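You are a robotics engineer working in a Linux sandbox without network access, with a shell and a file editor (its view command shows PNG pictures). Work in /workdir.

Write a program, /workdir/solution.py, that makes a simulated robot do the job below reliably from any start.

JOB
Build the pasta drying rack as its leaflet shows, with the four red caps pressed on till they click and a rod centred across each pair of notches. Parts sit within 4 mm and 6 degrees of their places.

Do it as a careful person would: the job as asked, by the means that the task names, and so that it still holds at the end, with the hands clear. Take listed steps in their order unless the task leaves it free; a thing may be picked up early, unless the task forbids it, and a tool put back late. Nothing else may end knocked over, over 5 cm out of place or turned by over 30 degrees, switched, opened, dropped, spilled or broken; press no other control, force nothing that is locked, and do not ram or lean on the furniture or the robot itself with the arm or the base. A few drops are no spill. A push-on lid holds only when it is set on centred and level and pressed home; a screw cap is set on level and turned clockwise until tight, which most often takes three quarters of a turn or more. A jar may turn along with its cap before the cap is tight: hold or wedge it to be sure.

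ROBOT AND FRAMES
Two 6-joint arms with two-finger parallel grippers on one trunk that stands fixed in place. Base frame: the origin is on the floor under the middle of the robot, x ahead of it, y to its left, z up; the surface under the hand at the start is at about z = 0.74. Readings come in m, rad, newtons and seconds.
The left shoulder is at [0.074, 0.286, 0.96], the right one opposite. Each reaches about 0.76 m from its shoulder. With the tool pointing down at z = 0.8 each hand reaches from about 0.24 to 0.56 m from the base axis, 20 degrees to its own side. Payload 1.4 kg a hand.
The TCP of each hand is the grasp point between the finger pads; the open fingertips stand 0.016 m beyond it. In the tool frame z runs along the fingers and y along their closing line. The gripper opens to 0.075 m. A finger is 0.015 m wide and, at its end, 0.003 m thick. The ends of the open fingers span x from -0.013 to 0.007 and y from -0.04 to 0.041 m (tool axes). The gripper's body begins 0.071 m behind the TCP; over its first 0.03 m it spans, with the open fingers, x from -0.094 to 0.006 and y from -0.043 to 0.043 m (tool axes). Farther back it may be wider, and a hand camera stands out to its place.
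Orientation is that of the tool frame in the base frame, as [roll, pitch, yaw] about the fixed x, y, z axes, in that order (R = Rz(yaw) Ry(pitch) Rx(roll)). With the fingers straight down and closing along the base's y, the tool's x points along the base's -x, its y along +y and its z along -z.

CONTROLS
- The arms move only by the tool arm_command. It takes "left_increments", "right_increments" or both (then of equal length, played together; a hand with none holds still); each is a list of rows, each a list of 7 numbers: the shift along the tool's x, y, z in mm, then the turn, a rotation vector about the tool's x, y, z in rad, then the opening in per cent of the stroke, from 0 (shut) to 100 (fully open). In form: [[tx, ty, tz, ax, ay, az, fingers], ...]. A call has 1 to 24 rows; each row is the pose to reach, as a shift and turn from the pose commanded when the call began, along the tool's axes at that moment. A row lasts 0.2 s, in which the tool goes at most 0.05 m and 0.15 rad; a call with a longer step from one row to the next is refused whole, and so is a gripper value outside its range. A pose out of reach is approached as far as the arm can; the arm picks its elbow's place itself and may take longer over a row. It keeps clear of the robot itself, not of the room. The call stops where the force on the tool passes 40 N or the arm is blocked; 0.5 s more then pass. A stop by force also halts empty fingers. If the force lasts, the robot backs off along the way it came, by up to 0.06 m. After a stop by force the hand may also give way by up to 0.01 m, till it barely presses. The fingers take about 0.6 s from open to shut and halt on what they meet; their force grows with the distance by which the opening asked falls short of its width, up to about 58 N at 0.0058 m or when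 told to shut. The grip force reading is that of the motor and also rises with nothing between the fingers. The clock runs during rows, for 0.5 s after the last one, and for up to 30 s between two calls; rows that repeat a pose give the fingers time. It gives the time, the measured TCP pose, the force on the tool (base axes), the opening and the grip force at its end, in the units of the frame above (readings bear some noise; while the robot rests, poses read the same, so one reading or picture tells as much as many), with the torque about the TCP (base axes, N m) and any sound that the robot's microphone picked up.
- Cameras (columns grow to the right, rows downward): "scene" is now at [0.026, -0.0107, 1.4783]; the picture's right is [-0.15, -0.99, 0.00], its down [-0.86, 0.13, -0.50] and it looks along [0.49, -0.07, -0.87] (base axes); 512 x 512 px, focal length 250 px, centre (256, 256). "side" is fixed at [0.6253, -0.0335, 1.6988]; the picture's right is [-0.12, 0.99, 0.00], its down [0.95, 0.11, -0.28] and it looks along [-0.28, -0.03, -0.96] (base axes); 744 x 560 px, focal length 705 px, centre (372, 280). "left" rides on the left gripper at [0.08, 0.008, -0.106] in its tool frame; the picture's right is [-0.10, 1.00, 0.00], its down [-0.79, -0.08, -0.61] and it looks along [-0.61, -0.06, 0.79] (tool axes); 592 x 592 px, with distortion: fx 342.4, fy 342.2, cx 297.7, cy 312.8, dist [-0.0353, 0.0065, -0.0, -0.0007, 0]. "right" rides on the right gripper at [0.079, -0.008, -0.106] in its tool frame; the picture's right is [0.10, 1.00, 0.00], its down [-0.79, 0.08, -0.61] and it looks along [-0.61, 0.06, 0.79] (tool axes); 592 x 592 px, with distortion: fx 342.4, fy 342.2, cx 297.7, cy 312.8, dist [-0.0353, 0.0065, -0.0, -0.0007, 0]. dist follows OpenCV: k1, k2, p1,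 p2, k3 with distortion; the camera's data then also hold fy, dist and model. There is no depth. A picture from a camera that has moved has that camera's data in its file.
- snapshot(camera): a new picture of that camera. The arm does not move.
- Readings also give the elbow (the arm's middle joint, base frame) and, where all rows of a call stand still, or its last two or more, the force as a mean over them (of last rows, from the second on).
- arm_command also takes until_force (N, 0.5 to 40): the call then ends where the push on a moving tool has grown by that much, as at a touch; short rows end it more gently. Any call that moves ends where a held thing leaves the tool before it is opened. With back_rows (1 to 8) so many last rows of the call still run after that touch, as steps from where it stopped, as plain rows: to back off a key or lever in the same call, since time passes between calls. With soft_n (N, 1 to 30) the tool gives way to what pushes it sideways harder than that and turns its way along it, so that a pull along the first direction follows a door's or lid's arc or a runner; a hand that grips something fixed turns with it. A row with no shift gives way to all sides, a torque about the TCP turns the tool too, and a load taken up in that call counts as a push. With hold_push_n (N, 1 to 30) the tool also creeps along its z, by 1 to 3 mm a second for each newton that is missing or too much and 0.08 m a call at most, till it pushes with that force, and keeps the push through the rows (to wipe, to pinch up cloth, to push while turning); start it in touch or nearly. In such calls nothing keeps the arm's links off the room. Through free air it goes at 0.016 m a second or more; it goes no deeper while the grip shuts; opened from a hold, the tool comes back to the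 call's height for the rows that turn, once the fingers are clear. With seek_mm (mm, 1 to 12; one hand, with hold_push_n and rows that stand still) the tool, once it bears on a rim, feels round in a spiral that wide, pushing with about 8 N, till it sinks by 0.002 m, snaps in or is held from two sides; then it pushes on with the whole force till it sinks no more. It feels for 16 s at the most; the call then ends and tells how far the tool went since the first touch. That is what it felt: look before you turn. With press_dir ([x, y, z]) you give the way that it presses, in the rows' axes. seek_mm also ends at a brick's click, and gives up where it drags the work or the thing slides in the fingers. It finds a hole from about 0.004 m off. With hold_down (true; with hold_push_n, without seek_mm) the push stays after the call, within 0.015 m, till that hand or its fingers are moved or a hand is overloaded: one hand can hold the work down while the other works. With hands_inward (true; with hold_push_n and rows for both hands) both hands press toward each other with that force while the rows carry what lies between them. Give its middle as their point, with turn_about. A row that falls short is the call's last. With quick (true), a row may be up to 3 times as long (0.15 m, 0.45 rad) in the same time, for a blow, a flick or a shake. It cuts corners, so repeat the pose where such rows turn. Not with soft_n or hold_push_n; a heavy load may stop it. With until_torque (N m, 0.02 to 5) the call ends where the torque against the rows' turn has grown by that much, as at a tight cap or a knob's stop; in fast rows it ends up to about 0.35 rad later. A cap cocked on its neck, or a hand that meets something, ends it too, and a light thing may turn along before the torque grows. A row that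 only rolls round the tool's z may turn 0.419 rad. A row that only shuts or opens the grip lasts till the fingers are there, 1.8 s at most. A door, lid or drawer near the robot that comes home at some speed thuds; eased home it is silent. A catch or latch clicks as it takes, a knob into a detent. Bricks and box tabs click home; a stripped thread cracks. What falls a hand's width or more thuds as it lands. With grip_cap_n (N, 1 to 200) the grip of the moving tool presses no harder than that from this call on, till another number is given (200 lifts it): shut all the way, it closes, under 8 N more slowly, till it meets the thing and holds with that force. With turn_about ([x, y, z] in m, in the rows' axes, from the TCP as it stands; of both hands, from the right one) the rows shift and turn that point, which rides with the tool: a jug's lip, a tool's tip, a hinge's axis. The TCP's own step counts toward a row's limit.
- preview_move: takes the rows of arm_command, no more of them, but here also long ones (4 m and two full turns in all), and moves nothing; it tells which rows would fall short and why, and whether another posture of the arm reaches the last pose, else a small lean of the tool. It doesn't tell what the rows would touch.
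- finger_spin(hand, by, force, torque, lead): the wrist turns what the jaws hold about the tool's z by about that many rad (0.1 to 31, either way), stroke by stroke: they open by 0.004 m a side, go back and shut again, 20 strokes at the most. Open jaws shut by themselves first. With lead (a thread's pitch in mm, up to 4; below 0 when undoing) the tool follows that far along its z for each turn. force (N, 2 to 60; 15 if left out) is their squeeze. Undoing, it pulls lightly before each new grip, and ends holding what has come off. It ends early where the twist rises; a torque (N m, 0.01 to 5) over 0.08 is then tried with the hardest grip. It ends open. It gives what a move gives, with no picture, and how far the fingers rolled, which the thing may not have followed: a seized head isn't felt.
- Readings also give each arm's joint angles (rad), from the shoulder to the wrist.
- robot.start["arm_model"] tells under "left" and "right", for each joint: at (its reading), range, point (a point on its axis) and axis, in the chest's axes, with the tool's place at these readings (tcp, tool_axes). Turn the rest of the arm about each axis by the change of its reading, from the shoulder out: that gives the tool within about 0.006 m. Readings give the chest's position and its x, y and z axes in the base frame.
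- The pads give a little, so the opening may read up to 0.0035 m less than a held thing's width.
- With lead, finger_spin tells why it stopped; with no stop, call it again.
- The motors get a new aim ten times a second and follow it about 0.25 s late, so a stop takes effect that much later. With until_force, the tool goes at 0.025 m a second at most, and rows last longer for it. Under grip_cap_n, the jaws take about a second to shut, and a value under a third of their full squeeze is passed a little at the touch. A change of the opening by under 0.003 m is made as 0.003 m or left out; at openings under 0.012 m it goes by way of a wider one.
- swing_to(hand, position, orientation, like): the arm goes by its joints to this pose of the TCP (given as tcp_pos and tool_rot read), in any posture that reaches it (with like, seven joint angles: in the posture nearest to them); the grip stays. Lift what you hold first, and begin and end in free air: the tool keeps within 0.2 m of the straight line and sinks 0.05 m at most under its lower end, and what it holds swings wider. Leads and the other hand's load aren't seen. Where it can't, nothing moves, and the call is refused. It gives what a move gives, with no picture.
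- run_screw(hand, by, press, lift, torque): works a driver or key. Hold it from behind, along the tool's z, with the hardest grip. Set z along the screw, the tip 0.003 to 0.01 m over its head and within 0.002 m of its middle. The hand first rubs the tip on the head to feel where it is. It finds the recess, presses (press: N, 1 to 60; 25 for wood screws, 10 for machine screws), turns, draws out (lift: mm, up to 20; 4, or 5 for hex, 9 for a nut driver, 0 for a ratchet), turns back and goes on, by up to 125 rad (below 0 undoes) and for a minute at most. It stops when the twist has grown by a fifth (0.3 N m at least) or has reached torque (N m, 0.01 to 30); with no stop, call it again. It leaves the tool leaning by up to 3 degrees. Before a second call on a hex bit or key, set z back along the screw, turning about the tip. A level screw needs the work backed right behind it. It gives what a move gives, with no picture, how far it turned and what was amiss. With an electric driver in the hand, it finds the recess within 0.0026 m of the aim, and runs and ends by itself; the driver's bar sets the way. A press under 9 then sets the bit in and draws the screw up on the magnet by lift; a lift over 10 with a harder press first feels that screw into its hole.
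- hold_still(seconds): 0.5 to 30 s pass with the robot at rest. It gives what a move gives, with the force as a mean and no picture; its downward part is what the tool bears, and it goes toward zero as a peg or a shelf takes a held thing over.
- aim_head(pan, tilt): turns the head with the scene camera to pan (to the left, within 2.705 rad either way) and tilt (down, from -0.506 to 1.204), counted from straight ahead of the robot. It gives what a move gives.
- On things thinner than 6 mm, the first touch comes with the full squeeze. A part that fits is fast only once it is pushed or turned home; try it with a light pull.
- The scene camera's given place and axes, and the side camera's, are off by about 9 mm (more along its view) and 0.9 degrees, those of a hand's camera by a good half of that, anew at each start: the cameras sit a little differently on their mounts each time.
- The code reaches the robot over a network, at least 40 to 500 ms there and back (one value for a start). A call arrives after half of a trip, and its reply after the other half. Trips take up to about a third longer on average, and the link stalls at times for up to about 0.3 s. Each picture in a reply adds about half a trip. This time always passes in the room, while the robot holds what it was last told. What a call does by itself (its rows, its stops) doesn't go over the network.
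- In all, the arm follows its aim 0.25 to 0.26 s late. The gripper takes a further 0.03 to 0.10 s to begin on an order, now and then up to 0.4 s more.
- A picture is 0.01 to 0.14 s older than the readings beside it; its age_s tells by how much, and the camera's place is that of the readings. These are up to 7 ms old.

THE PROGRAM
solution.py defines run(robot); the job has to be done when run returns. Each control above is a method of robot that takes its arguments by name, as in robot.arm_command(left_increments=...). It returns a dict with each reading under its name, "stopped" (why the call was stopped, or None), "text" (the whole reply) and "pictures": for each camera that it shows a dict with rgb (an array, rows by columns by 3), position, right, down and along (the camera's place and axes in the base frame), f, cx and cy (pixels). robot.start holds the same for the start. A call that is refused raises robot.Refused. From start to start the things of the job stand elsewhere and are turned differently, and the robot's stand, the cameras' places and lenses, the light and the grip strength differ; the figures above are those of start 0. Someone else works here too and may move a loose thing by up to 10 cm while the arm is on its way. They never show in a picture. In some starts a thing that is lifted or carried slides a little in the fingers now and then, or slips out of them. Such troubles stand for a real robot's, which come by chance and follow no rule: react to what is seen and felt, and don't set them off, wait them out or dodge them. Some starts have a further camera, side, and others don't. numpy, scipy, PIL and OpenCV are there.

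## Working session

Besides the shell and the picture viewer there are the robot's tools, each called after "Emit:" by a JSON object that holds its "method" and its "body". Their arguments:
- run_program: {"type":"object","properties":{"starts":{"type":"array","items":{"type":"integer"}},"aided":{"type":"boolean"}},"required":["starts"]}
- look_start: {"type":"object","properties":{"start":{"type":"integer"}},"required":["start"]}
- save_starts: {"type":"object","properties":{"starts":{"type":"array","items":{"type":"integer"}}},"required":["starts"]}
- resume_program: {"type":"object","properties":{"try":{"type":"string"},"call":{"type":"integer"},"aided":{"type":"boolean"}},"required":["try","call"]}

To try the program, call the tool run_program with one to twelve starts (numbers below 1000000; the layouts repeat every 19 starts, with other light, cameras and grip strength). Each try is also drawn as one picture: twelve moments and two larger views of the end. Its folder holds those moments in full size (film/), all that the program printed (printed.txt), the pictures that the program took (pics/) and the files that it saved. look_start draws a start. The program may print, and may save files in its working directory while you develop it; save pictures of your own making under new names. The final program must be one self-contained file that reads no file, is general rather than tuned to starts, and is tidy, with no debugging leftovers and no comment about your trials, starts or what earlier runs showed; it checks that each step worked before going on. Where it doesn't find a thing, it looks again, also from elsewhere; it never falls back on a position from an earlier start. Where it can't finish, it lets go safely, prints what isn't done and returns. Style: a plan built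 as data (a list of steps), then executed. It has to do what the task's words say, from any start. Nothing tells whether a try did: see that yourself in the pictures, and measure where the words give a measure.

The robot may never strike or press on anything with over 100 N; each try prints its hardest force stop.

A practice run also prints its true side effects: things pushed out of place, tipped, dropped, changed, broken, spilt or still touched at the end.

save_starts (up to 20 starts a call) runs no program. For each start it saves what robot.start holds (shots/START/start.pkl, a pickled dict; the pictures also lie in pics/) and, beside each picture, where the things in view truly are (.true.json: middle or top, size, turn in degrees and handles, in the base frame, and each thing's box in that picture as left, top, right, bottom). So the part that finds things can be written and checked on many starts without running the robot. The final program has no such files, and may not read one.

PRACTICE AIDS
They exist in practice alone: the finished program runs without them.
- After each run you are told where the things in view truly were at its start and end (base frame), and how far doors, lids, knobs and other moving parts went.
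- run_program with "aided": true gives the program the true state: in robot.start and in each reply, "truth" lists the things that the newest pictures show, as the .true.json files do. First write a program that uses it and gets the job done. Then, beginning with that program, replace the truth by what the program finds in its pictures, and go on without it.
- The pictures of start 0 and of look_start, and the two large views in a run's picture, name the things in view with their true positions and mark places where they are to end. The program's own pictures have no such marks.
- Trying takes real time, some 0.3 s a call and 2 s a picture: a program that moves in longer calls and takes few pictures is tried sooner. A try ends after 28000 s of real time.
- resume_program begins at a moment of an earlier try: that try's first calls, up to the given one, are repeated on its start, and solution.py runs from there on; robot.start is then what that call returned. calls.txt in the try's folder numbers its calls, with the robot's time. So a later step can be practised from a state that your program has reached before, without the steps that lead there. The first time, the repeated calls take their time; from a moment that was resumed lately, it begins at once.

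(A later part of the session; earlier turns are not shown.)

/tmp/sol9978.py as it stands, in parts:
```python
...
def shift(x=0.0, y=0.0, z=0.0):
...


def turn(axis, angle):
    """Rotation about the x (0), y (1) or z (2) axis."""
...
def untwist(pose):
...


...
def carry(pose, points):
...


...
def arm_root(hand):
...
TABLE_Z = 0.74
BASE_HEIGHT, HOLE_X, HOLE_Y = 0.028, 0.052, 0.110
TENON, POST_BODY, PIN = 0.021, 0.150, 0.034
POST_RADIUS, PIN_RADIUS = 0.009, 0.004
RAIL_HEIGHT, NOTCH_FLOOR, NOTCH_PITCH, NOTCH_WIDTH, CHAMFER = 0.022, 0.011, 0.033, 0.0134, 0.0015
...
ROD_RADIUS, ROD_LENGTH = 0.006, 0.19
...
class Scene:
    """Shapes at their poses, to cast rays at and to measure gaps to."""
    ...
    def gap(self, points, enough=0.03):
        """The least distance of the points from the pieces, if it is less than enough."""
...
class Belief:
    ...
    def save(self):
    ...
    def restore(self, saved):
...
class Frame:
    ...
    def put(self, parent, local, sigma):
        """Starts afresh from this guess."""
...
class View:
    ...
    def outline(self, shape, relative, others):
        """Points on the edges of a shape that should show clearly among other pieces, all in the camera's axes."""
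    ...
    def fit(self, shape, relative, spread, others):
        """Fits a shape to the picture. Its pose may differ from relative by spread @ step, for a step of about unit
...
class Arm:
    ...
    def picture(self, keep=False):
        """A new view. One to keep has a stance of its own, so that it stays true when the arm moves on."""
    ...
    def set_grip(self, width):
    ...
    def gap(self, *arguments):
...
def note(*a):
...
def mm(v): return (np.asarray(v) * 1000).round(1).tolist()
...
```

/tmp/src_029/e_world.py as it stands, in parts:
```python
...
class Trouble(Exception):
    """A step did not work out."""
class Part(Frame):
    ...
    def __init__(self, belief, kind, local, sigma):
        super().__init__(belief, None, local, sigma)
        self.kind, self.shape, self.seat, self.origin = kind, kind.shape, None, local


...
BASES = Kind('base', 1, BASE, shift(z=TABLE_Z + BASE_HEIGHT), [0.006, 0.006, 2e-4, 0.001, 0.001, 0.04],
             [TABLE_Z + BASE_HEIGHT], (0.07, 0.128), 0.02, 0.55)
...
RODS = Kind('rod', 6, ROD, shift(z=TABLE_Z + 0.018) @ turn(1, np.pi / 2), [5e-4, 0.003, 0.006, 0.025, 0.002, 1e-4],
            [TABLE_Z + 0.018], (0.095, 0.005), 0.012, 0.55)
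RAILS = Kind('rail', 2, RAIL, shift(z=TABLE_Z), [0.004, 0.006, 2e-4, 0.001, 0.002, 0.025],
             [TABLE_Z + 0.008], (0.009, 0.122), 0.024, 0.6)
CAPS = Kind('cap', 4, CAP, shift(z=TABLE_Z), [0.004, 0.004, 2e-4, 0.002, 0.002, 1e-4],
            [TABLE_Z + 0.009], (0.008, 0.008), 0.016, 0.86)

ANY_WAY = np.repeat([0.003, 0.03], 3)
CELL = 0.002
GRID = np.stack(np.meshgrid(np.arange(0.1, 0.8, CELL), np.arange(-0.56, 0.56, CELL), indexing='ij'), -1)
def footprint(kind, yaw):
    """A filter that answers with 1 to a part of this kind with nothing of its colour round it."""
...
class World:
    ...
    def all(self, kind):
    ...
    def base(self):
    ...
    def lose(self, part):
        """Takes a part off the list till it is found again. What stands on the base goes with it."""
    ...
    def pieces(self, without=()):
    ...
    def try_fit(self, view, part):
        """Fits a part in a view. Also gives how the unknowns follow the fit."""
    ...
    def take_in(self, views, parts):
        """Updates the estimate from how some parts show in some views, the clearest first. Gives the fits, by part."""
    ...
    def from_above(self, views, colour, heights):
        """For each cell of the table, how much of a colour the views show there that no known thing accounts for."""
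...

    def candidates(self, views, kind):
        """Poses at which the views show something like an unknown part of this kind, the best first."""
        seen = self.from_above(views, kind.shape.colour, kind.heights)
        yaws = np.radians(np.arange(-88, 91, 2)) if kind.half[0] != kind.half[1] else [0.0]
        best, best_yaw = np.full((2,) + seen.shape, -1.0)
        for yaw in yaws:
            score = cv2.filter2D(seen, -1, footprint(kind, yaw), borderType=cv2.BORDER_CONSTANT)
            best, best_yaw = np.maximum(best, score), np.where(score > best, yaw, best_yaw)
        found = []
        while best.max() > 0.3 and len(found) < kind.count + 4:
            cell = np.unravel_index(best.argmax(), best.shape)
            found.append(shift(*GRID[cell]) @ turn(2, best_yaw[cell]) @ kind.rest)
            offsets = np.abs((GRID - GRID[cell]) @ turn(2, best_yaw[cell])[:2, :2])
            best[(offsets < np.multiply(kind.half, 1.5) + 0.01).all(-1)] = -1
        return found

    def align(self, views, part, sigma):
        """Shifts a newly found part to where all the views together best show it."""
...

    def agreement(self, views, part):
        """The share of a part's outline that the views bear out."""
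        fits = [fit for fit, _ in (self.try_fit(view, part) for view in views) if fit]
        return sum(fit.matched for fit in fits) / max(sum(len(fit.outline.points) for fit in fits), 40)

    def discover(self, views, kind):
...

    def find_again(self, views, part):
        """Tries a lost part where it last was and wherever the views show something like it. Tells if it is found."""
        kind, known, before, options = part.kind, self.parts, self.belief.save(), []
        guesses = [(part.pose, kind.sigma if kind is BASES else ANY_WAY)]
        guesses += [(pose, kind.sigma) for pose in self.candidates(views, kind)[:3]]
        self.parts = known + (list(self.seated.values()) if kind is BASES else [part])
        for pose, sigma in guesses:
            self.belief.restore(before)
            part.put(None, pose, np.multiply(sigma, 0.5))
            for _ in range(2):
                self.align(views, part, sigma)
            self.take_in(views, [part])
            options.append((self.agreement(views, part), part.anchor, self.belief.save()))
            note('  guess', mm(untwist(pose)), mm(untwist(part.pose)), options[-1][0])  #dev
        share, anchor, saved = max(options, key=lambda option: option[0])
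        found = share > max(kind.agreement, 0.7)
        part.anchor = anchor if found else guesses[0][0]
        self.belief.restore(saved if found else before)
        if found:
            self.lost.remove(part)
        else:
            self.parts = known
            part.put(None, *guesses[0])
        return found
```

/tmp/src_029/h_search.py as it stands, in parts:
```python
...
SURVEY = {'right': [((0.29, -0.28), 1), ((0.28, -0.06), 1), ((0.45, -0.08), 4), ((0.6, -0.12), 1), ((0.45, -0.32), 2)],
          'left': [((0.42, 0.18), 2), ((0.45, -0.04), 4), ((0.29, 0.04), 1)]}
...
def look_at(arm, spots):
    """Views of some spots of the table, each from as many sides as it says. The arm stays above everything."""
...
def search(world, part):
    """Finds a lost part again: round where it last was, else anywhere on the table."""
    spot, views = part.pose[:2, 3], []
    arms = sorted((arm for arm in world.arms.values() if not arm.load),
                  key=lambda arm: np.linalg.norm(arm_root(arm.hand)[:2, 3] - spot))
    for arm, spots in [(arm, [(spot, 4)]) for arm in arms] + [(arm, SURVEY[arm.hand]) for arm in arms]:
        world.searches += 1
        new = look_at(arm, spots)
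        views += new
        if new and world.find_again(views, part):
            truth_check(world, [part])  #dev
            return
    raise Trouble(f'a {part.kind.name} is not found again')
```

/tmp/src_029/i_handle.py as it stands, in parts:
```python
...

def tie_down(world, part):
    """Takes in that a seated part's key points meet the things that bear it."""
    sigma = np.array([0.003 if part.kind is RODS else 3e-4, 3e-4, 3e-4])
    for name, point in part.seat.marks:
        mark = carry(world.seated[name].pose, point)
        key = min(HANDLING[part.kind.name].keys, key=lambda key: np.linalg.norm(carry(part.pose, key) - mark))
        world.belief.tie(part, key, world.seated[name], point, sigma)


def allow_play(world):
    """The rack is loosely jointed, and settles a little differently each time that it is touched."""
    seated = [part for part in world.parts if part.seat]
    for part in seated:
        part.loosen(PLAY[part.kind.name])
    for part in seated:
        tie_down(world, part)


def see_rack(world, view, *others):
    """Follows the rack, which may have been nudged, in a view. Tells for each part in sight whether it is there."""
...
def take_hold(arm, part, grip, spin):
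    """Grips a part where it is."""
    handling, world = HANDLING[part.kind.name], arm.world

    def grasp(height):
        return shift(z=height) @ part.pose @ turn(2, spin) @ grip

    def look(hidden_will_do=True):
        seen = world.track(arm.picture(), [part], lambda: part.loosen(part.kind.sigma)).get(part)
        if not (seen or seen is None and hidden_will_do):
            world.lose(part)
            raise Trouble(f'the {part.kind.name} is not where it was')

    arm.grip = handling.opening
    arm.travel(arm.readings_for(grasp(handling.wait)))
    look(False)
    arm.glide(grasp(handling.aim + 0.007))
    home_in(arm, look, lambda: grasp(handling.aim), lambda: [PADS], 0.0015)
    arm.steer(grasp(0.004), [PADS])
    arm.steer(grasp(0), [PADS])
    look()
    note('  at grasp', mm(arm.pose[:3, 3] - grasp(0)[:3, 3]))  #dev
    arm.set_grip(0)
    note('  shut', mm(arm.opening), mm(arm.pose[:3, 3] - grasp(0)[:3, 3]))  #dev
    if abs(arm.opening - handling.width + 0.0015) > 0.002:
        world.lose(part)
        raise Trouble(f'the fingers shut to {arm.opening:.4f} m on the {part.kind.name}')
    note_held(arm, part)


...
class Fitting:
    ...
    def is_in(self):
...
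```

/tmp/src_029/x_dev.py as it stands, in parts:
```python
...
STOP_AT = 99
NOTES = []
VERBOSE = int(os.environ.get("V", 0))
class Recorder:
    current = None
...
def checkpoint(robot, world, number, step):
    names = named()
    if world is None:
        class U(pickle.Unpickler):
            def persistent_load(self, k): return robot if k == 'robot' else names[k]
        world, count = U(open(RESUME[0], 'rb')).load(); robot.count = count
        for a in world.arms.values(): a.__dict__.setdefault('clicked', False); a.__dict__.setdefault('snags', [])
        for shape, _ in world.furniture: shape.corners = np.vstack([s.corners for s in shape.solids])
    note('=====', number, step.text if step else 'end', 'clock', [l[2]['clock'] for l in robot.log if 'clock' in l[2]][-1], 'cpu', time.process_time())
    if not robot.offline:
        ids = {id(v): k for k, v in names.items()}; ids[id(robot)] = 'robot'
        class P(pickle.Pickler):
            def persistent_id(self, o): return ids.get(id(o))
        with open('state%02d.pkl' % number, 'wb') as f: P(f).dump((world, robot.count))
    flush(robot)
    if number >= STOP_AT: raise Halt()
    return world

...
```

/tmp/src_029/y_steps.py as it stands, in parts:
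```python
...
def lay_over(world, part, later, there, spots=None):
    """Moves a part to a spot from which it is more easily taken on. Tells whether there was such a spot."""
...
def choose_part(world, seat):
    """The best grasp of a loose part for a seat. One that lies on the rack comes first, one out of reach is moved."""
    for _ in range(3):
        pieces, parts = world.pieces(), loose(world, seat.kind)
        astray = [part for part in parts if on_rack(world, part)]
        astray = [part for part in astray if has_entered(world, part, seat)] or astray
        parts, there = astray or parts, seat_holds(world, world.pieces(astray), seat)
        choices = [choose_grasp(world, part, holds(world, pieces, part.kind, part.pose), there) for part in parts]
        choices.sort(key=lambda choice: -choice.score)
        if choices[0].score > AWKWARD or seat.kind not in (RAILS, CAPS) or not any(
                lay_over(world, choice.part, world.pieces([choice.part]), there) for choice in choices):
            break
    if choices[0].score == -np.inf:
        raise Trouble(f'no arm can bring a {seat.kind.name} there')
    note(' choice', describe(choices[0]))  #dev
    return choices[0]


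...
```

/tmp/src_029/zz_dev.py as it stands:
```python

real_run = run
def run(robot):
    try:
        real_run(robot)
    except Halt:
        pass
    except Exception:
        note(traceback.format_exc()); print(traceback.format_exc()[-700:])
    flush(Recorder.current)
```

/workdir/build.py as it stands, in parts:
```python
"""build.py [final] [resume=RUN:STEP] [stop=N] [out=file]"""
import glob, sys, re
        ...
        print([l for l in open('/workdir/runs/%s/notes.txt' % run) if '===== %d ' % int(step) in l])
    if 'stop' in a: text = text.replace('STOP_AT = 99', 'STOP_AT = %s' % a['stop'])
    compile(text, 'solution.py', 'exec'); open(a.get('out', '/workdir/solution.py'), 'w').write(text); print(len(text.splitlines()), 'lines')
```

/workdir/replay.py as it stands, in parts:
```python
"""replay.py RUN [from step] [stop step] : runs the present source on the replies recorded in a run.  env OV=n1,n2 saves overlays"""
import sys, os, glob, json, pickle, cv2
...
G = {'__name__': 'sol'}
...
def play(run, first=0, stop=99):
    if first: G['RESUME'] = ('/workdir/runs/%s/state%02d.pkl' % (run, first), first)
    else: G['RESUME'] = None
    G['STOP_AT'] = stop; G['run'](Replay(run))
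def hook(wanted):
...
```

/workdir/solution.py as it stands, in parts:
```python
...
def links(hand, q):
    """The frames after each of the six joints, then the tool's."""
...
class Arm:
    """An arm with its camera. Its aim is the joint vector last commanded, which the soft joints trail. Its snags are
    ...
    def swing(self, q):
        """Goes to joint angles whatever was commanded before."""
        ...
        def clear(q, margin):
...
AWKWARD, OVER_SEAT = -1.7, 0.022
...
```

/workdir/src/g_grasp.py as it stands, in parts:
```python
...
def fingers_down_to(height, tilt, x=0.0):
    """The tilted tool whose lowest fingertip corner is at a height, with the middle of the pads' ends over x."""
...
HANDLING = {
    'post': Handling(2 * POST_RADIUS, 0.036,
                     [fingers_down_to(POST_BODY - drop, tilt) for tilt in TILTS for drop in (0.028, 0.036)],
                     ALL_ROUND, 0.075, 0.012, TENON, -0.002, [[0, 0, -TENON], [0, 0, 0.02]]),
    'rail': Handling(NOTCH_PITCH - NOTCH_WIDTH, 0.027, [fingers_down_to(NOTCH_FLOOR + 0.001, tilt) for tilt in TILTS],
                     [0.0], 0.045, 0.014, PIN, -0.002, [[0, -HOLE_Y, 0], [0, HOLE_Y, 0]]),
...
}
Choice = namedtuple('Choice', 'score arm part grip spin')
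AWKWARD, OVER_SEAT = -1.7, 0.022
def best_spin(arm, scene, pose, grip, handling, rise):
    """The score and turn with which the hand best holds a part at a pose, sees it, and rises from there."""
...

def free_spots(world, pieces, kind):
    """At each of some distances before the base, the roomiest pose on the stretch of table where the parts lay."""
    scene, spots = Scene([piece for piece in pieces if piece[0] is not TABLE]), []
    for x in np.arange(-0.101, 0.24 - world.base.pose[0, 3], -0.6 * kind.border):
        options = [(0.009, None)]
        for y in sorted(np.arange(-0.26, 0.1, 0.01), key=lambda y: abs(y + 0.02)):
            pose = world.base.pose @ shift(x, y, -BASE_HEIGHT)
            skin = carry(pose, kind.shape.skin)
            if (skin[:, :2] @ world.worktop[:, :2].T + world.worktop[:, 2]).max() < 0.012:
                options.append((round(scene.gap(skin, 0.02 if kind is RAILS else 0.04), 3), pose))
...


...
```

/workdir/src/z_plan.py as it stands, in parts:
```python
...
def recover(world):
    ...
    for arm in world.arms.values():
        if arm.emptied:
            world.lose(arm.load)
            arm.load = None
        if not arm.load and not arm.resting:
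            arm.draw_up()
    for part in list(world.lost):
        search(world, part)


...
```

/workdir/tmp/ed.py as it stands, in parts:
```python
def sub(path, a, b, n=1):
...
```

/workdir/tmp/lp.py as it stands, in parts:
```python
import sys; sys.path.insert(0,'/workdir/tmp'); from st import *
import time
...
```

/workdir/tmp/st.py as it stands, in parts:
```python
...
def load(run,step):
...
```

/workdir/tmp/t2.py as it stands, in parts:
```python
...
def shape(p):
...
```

```bash
cd /workdir && python3 - <<'E'
import sys; sys.path.insert(0,'/workdir/tmp')
from ed import sub
sub('e_world.py',"""        self.kind, self.shape, self.seat, self.origin = kind, kind.shape, None, local
""","""        self.kind, self.shape, self.seat, self.origin, self.dropped = kind, kind.shape, None, local, False
""")
sub('e_world.py',"""ANY_WAY = np.repeat([0.003, 0.03], 3)
""","""# How a part may lie after a fall: the height of its middle, its footprint, and its poses about its middle. It may
# have landed on the table, on other parts, on the base or on the rails.
QUARTERS = [turn(1, k * np.pi / 2) for k in range(4)]
LANDINGS = {'post': (POST_RADIUS, (0.085, 0.008), [way @ shift(z=-0.08) for way in QUARTERS[1::2]]),
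            'rod': (ROD_RADIUS, RODS.half, [QUARTERS[1]]),
            'rail': (0.0105, RAILS.half, [way @ shift(z=-0.011) for way in QUARTERS]),
            'cap': (0.0105, CAPS.half, [way @ shift(z=-0.0105) for way in QUARTERS[::2] + [
                turn(2, k * np.pi / 4) @ QUARTERS[1] for k in range(8)]])}
LEVELS = [0.0, 0.014, BASE_HEIGHT, BASE_HEIGHT + POST_BODY + RAIL_HEIGHT]
ANY_WAY = np.repeat([0.003, 0.04], 3)
""")
sub('e_world.py','''    def candidates(self, views, kind):
        """Poses at which the views show something like an unknown part of this kind, the best first."""
        seen = self.from_above(views, kind.shape.colour, kind.heights)
        yaws = np.radians(np.arange(-88, 91, 2)) if kind.half[0] != kind.half[1] else [0.0]
        best, best_yaw = np.full((2,) + seen.shape, -1.0)
        for yaw in yaws:
            score = cv2.filter2D(seen, -1, footprint(kind, yaw), borderType=cv2.BORDER_CONSTANT)
            best, best_yaw = np.maximum(best, score), np.where(score > best, yaw, best_yaw)
        found = []
        while best.max() > 0.3 and len(found) < kind.count + 4:
            cell = np.unravel_index(best.argmax(), best.shape)
            found.append(shift(*GRID[cell]) @ turn(2, best_yaw[cell]) @ kind.rest)
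''','''    def candidates(self, views, kind, levels=(0.0,)):
        """Poses at which the views show something like an unknown part of this kind, the best first."""
        yaws = np.radians(np.arange(-88, 91, 2)) if kind.half[0] != kind.half[1] else [0.0]
        best, best_yaw, best_level = np.full((3,) + GRID.shape[:2], -1.0)
        for level in levels:
            seen = self.from_above(views, kind.shape.colour, np.add(kind.heights, level))
            for yaw in yaws:
                score = cv2.filter2D(seen, -1, footprint(kind, yaw), borderType=cv2.BORDER_CONSTANT)
                better = score > best
                best[better], best_yaw[better], best_level[better] = score[better], yaw, level
        found = []
        while best.max() > 0.3 and len(found) < kind.count + 4:
            cell = np.unravel_index(best.argmax(), best.shape)
            found.append(shift(*GRID[cell], best_level[cell]) @ turn(2, best_yaw[cell]) @ kind.rest)
''')
s=open('src/e_world.py').read(); i=s.index('    def find_again')
s=s[:i]+'''    def take_stock(self, views):
        """Takes in what new views show of the known parts, and gives up the loose ones that they show to be gone."""
        self.take_in(views, self.parts)
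        for part in [part for part in self.parts if not part.parent and part is not self.base]:
            if self.agreement(views, part, 1.0) < 0.3:
                note('  gone', part.kind.name, mm(part.pose[:3, 3]), self.agreement(views, part, 1.0))  #dev
                self.lose(part)

    def guesses(self, views, part):
        """Where a lost part may be, and how far off each guess may be: as it was, moved, or fallen."""
        kind = part.kind
        guesses = [(part.pose, kind.sigma if kind is BASES else ANY_WAY)]
        guesses += [(pose, kind.sigma) for pose in self.candidates(views, kind)[:3]]
        if kind is not BASES:
            height, half, ways = LANDINGS[kind.name]
            middle = kind._replace(rest=shift(z=TABLE_Z + height), heights=[TABLE_Z + height], half=half)
            guesses += [(spot @ way, ANY_WAY) for spot in self.candidates(views, middle, LEVELS)[:3] for way in ways]
        return guesses

    def find_again(self, views, part, needed):
        """Tries out the guesses for a lost part. Tells whether the views bear out the needed share of its outline."""
        kind, known, before, options = part.kind, self.parts, self.belief.save(), []
        guesses, twins = self.guesses(views, part), [Scene([(kind.shape, twin.pose)]) for twin in self.all(kind)]
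        self.parts = known + (list(self.seated.values()) if kind is BASES else [part])
        for pose, sigma in guesses:
            self.belief.restore(before)
            part.put(None, pose, np.multiply(sigma, 0.5))
            for _ in range(2):
                self.align(views, part, sigma)
            self.take_in(views, [part])
            new = all(twin.gap(carry(part.pose, [kind.shape.corners.mean(0)])) > 0 for twin in twins)
            options.append((new * self.agreement(views, part), part.anchor, self.belief.save()))
            note('  guess', mm(untwist(pose)), mm(untwist(part.pose)), options[-1][0])  #dev
            if options[-1][0] > 0.9 and not part.dropped:
                break
        share, anchor, saved = max(options, key=lambda option: option[0])
        found = share > needed
        part.anchor = anchor if found else guesses[0][0]
        self.belief.restore(saved if found else before)
        if found:
            self.lost.remove(part)
        else:
            self.parts = known
            part.put(None, *guesses[0])
        return found
'''
open('src/e_world.py','w').write(s)
sub('e_world.py','''    def agreement(self, views, part):
        """The share of a part's outline that the views bear out."""
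        fits = [fit for fit, _ in (self.try_fit(view, part) for view in views) if fit]
        return sum(fit.matched for fit in fits) / max(sum(len(fit.outline.points) for fit in fits), 40)
''','''    def agreement(self, views, part, unseen=0.0):
        """The share of a part's outline that the views bear out. It tends to unseen where little of it is in sight."""
        fits = [fit for fit, _ in (self.try_fit(view, part) for view in views) if fit]
        points = sum(len(fit.outline.points) for fit in fits)
        return (sum(fit.matched for fit in fits) + unseen * max(40 - points, 0)) / max(points, 40)
''')
sub('h_search.py','''    spot, views = part.pose[:2, 3], []
    arms = sorted((arm for arm in world.arms.values() if not arm.load),
                  key=lambda arm: np.linalg.norm(arm_root(arm.hand)[:2, 3] - spot))
    for arm, spots in [(arm, [(spot, 4)]) for arm in arms] + [(arm, SURVEY[arm.hand]) for arm in arms]:
        world.searches += 1
        new = look_at(arm, spots)
        views += new
        if new and world.find_again(views, part):
''','''    spot, views = part.pose[:2, 3], []
    arms = sorted((arm for arm in world.arms.values() if not arm.load),
                  key=lambda arm: np.linalg.norm(arm_root(arm.hand)[:2, 3] - spot))
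    rounds = [(arm, [(spot, 4)]) for arm in arms] + [(arm, SURVEY[arm.hand]) for arm in arms]
    for (arm, spots), ease in zip(rounds, np.linspace(0.2, 0, len(rounds))):
        world.searches += 1
        new = look_at(arm, spots)
        views += new
        world.take_stock(new)
        if new and world.find_again(views, part, min(part.kind.agreement + ease, 0.86)):
''')
sub('z_plan.py','''            world.lose(arm.load)
            arm.load = None
''','''            world.lose(arm.load)
            arm.load.dropped, arm.load = True, None
''')
sub('z_plan.py','''    for part in list(world.lost):
        search(world, part)
''','''    while world.lost:
        search(world, world.lost[0])
''')
# (C)
sub('i_handle.py','''    arm.set_grip(0)
    note('  shut''','''    if np.linalg.norm((arm.pose - grasp(0))[:3, 3]) > 0.008:
        raise Trouble(f'the fingers are not round the {part.kind.name}')
    arm.set_grip(0)
    note('  shut''')
# (D)
sub('i_handle.py','''def tie_down(world, part):
    """Takes in that a seated part's key points meet the things that bear it."""''','''def tie_down(world, part, seat):
    """Takes in that a part's key points meet the things that bear it in a seat."""''')
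sub('i_handle.py',"for name, point in part.seat.marks:","for name, point in seat.marks:")
sub('i_handle.py',"""    for part in seated:
        tie_down(world, part)""","""    for part in seated:
        tie_down(world, part, part.seat)""")
sub('i_handle.py',"""    tie_down(world, part)
    truth""","""    tie_down(world, part, seat)
    truth""")
sub('i_handle.py',"""        allow_play(world)
        if not see_rack(world, arm.picture(), part)""","""        allow_play(world)
        if part.kind is RODS and self.is_in():
            tie_down(world, part, self.seat)
        if not see_rack(world, arm.picture(), part)""")
# flat grips
sub('g_grasp.py',"""Choice = namedtuple(""","""# Grips for parts that have fallen and lie flat on the table.
FLAT_TILTS = np.radians([62, 66, 70, 78, -42, -46, -52, -60])
FLAT_GRIPS = {name: [fingers_down_to(height, tilt, -back * np.sign(tilt))
                     for height in heights for tilt in FLAT_TILTS for back in (0.002, 0.0045)]
              for name, heights in (('post', (0.06, 0.09, 0.12)), ('rail', [NOTCH_FLOOR + 0.001]), ('cap', [0.003]))}
FLAT_GRIPS['rod'] = [turn(1, -np.pi / 2) @ fingers_down_to(-0.004, tilt, x)
                     for tilt in np.radians(np.arange(-16, 25, 4)) for x in (0.02, -0.02, -0.079)]
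Choice = namedtuple(""")
sub('g_grasp.py',"""def free_spots(""",'''def choose_flat_grasp(world, part, goal):
    """The best arm and grip to take a part that lies flat to a pose."""
    handling, options = HANDLING[part.kind.name], []
    here, there = Scene(world.pieces()), Scene(world.pieces([part]))
    for arm, grip in itertools.product(world.arms.values(), FLAT_GRIPS[part.kind.name]):
        score, spin = best_spin(arm, here, part.pose, grip, handling, handling.wait)
        if score > -np.inf:
            score += best_spin(arm, there, goal, grip, handling, handling.depth + OVER_SEAT)[0]
        options.append(Choice(score, arm, part, grip, spin))
    return max(options, key=lambda choice: choice.score)


def free_spots(''')
sub('y_steps.py',"""        choices.sort(key=lambda choice: -choice.score)
""","""        choices += [choose_flat_grasp(world, choice.part, world.base.pose @ seat.place)
                    for choice in choices if choice.score == -np.inf]
        choices.sort(key=lambda choice: -choice.score - 5 * choice.part.dropped)
""")
E
cat runs/029_start40/printed.txt | head; ls runs/029_start40; python3 - <<'E'
import pickle
L=pickle.load(open('/workdir/runs/029_start40/log.pkl','rb'))
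for k,l in enumerate(L):
    if l[2].get('stopped'): print(k,l[0],l[2]['text'][:900])
E
```

```text
fit the rod 2: the right arm was stopped: stopped in row 6 (right hand): the held thing left the tool; the commanded pose is now the measured one
fit the rod 3: the fingers shut to 0.0000 m on the rod
fit the rod 3: something is in the way of the left hand
fit the rod 3: the rod is not where it was
fit the rod 3: the rod is not where it was
fit the rod 4: the rod is not where it was
fit the rod 6: the rod is not where it was
calls.txt
film
film.png
log.pkl
notes.txt
pics
printed.txt
solution.py
state00.pkl
state01.pkl
state02.pkl
state03.pkl
state04.pkl
state05.pkl
state06.pkl
state07.pkl
state08.pkl
state09.pkl
state10.pkl
state11.pkl
state12.pkl
state13.pkl
state14.pkl
state15.pkl
state16.pkl
state17.pkl
state18.pkl
state19.pkl
state20.pkl
state21.pkl
513 arm_command clock: 750.9
left_tcp_pos: [0.2348, 0.4384, 1.0398]
left_tool_rot: [3.129, 0.197, -2.494]
left_force: [-0.7, -0.9, -0.4]
left_torque: [0.0, 0.02, 0.0]
left_opening: 0.0397
left_gripper_force: 0.0
left_joint angles: [-0.66, -0.171, 0.0, 1.726, 1.389, 1.58, -0.012]
left_elbow: [0.0399, 0.2849, 1.22]
right_tcp_pos: [0.3836, 0.1574, 0.93]
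right_tool_rot: [2.726, 0.394, 2.946]
right_force: [0.4, 0.3, -0.1]
right_torque: [0.0, 0.02, -0.01]
right_opening: 0.0
right_gripper_force: 40.6
right_joint angles: [0.932, 0.757, 0.0, 1.058, 0.78, 1.716, 1.004]
right_elbow: [0.18, -0.138, 1.1522]
right joints allow a turn about the tool's z of: [1.047, -3.142]
chest position: [0.0002, -0.0, 0.9601]
chest axes: [[1.0, 0.0, 0.0], [0.0, 1.0, 0.0], [0.0, 0.0, 1.0]]
head pan, tilt: [-0.168, 1.031]
stopped in row 6 (right hand): the held thing left the tool; the commanded pose is now the measured one
```

```bash
cd /workdir && python3 - <<'E'
import sys; sys.path.insert(0,'/workdir/tmp')
from ed import sub
sub('y_steps.py',"""                lay_over(world, choice.part, world.pieces([choice.part]), there) for choice in choices):""",
"""                lay_over(world, choice.part, world.pieces([choice.part]), there)
                for choice in choices if choice.score < AWKWARD):""")
sub('x_dev.py',"""        for shape, _ in world.furniture""","""        for p in world.parts: p.__dict__.setdefault('dropped', False)
        for shape, _ in world.furniture""")
sub('x_dev.py',"""    note('=====', number""","""    DROP.update(step=number, carried=0.0)
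    note('=====', number""")
sub('x_dev.py',"""NOTES = []""","""NOTES = []
DROP_IN = []
DROP = {}""")
open('src/zz_dev.py','a').write('''
real_command = Arm.command
def command(self, aims):
    if not DROP_IN or self.load is None or self.grip > 0: return real_command(self, aims)
    if 'plan' not in DROP:
        rng = np.random.default_rng(int(1e6 * np.abs(Recorder.current.start['left_joint angles']).sum()))
        DROP['plan'] = {int(rng.integers(a, b + 1)): d or rng.uniform(0.03, 0.42) for a, b, d in DROP_IN}; note('drop plan', DROP['plan'])
    aims, last = list(aims), self.aim
    for k, aim in enumerate(aims):
        DROP['carried'] += np.linalg.norm((links(self.hand, aim)[-1] - links(self.hand, last)[-1])[:3, 3]); last = aim
        if DROP['carried'] > DROP['plan'].get(DROP['step'], 99):
            del DROP['plan'][DROP['step']]
            self.grip = 0.0
            if k: real_command(self, aims[:k])
            self.grip = self.opening + 0.008; real_command(self, (aims[k:] + 3 * aims[-1:])[:4]); self.grip = 0; real_command(self, [self.aim] * 5)
            note('DROP', self.load.kind.name, mm(self.load.pose[:3, 3]), 'opening', self.opening)
            self.swing(self.q)
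            raise Trouble('dev drop')
    real_command(self, aims)
Arm.command = command
''')
s=open('build.py').read()
s=s.replace("    if 'stop' in a:","    if 'drop' in a: text = text.replace('DROP_IN = []', 'DROP_IN = [%s]' % a['drop'])\n    if 'stop' in a:")
open('build.py','w').write(s)
s=open('replay.py').read()
s=s.replace("    G['STOP_AT'] = stop;","    import re; m = re.search(r'DROP_IN = (.*)', open('/workdir/runs/%s/solution.py' % run).read()); G['DROP_IN'] = eval(m.group(1)) if m else []; G['DROP'].clear()\n    G['STOP_AT'] = stop;")
open('replay.py','w').write(s)
E
export OMP_NUM_THREADS=1; time python3 replay.py 029_start40 14 15 | cut -c1-220 | tail -50
```

```text
[496] ===== 14 fit the rod 2 clock 0 cpu 0.4448
[496]  choice right -0.61 [463.8, 134.4, 758.6] tilt 20 spin 0.17 end
[502]   miss [[-0.2, 0.0, 6.7]]
[504]   miss [[0.8, 0.3, 4.2]]
[506]   miss [[0.3, -0.2, -2.4]]
[509]   at grasp [1.0, 0.7, 0.9]
[510]   shut 10.6 [0.8, 0.5, -0.2]
[512]   load True [0.4, -0.0, 0.1, 1.6, -1.0, 1.1] opening 10.6
[513] ['head pan, tilt: [-0.168, 1.031]', 'stopped in row 6 (right hand): the held thing left the tool; the commanded pose is now the measured one'] clock: 750.9
fit the rod 2: the right arm was stopped: stopped in row 6 (right hand): the held thing left the tool; the commanded pose is now the measured one
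[514] TROUBLE fit the rod 2 the right arm was stopped: stopped in row 6 (right hand): the held thing left the tool; the commanded pose is now the measured one
[527]   guess [472.9, 136.9, 919.2, 140.8, 1491.3, 69.8] [469.5, 139.2, 919.3, 189.2, 1507.1, 29.8] 0.08444
[527]   guess [444.0, 168.0, 758.0, -708.3, 1452.2, 708.3] [438.9, 166.6, 759.5, -706.9, 1451.6, 707.4] 0
[527]   guess [476.0, 180.0, 758.0, 27.4, 1570.6, -27.4] [469.3, 187.3, 757.6, 36.6, 1571.3, -36.7] 0
[527]   guess [432.0, 170.0, 774.0, -708.3, 1452.2, 708.3] [432.8, 166.9, 769.8, -669.2, 1478.7, 748.3] 0.8589
[527]   guess [450.0, 162.0, 746.0, -708.3, 1452.2, 708.3] [438.9, 163.7, 762.8, -734.8, 1365.9, 749.4] 0
[527]   guess [488.0, 180.0, 760.0, 27.4, 1570.6, -27.4] [471.2, 188.4, 757.3, 19.3, 1590.6, -64.6] 0
[527] truth rod[0.0, 0.0, -1.1]
[527]  choice right -0.73 [432.8, 166.9, 769.8] tilt 24 spin 5.93 end
fit the rod 2: something is in the way of the right hand
[530] TROUBLE fit the rod 2 something is in the way of the right hand
[532]  choice right -0.73 [432.8, 166.9, 769.8] tilt 24 spin 5.93 end
fit the rod 2: something is in the way of the right hand
[534] TROUBLE fit the rod 2 something is in the way of the right hand
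DIVERGED at 535 arm_command
real	0m24.758s
user	0m24.535s
sys	0m0.214s
```

```bash
cd /workdir && python3 build.py "drop=(3,6,0),(7,8,0),(9,12,0),(13,18,0)"
```

```text
2187 lines
```

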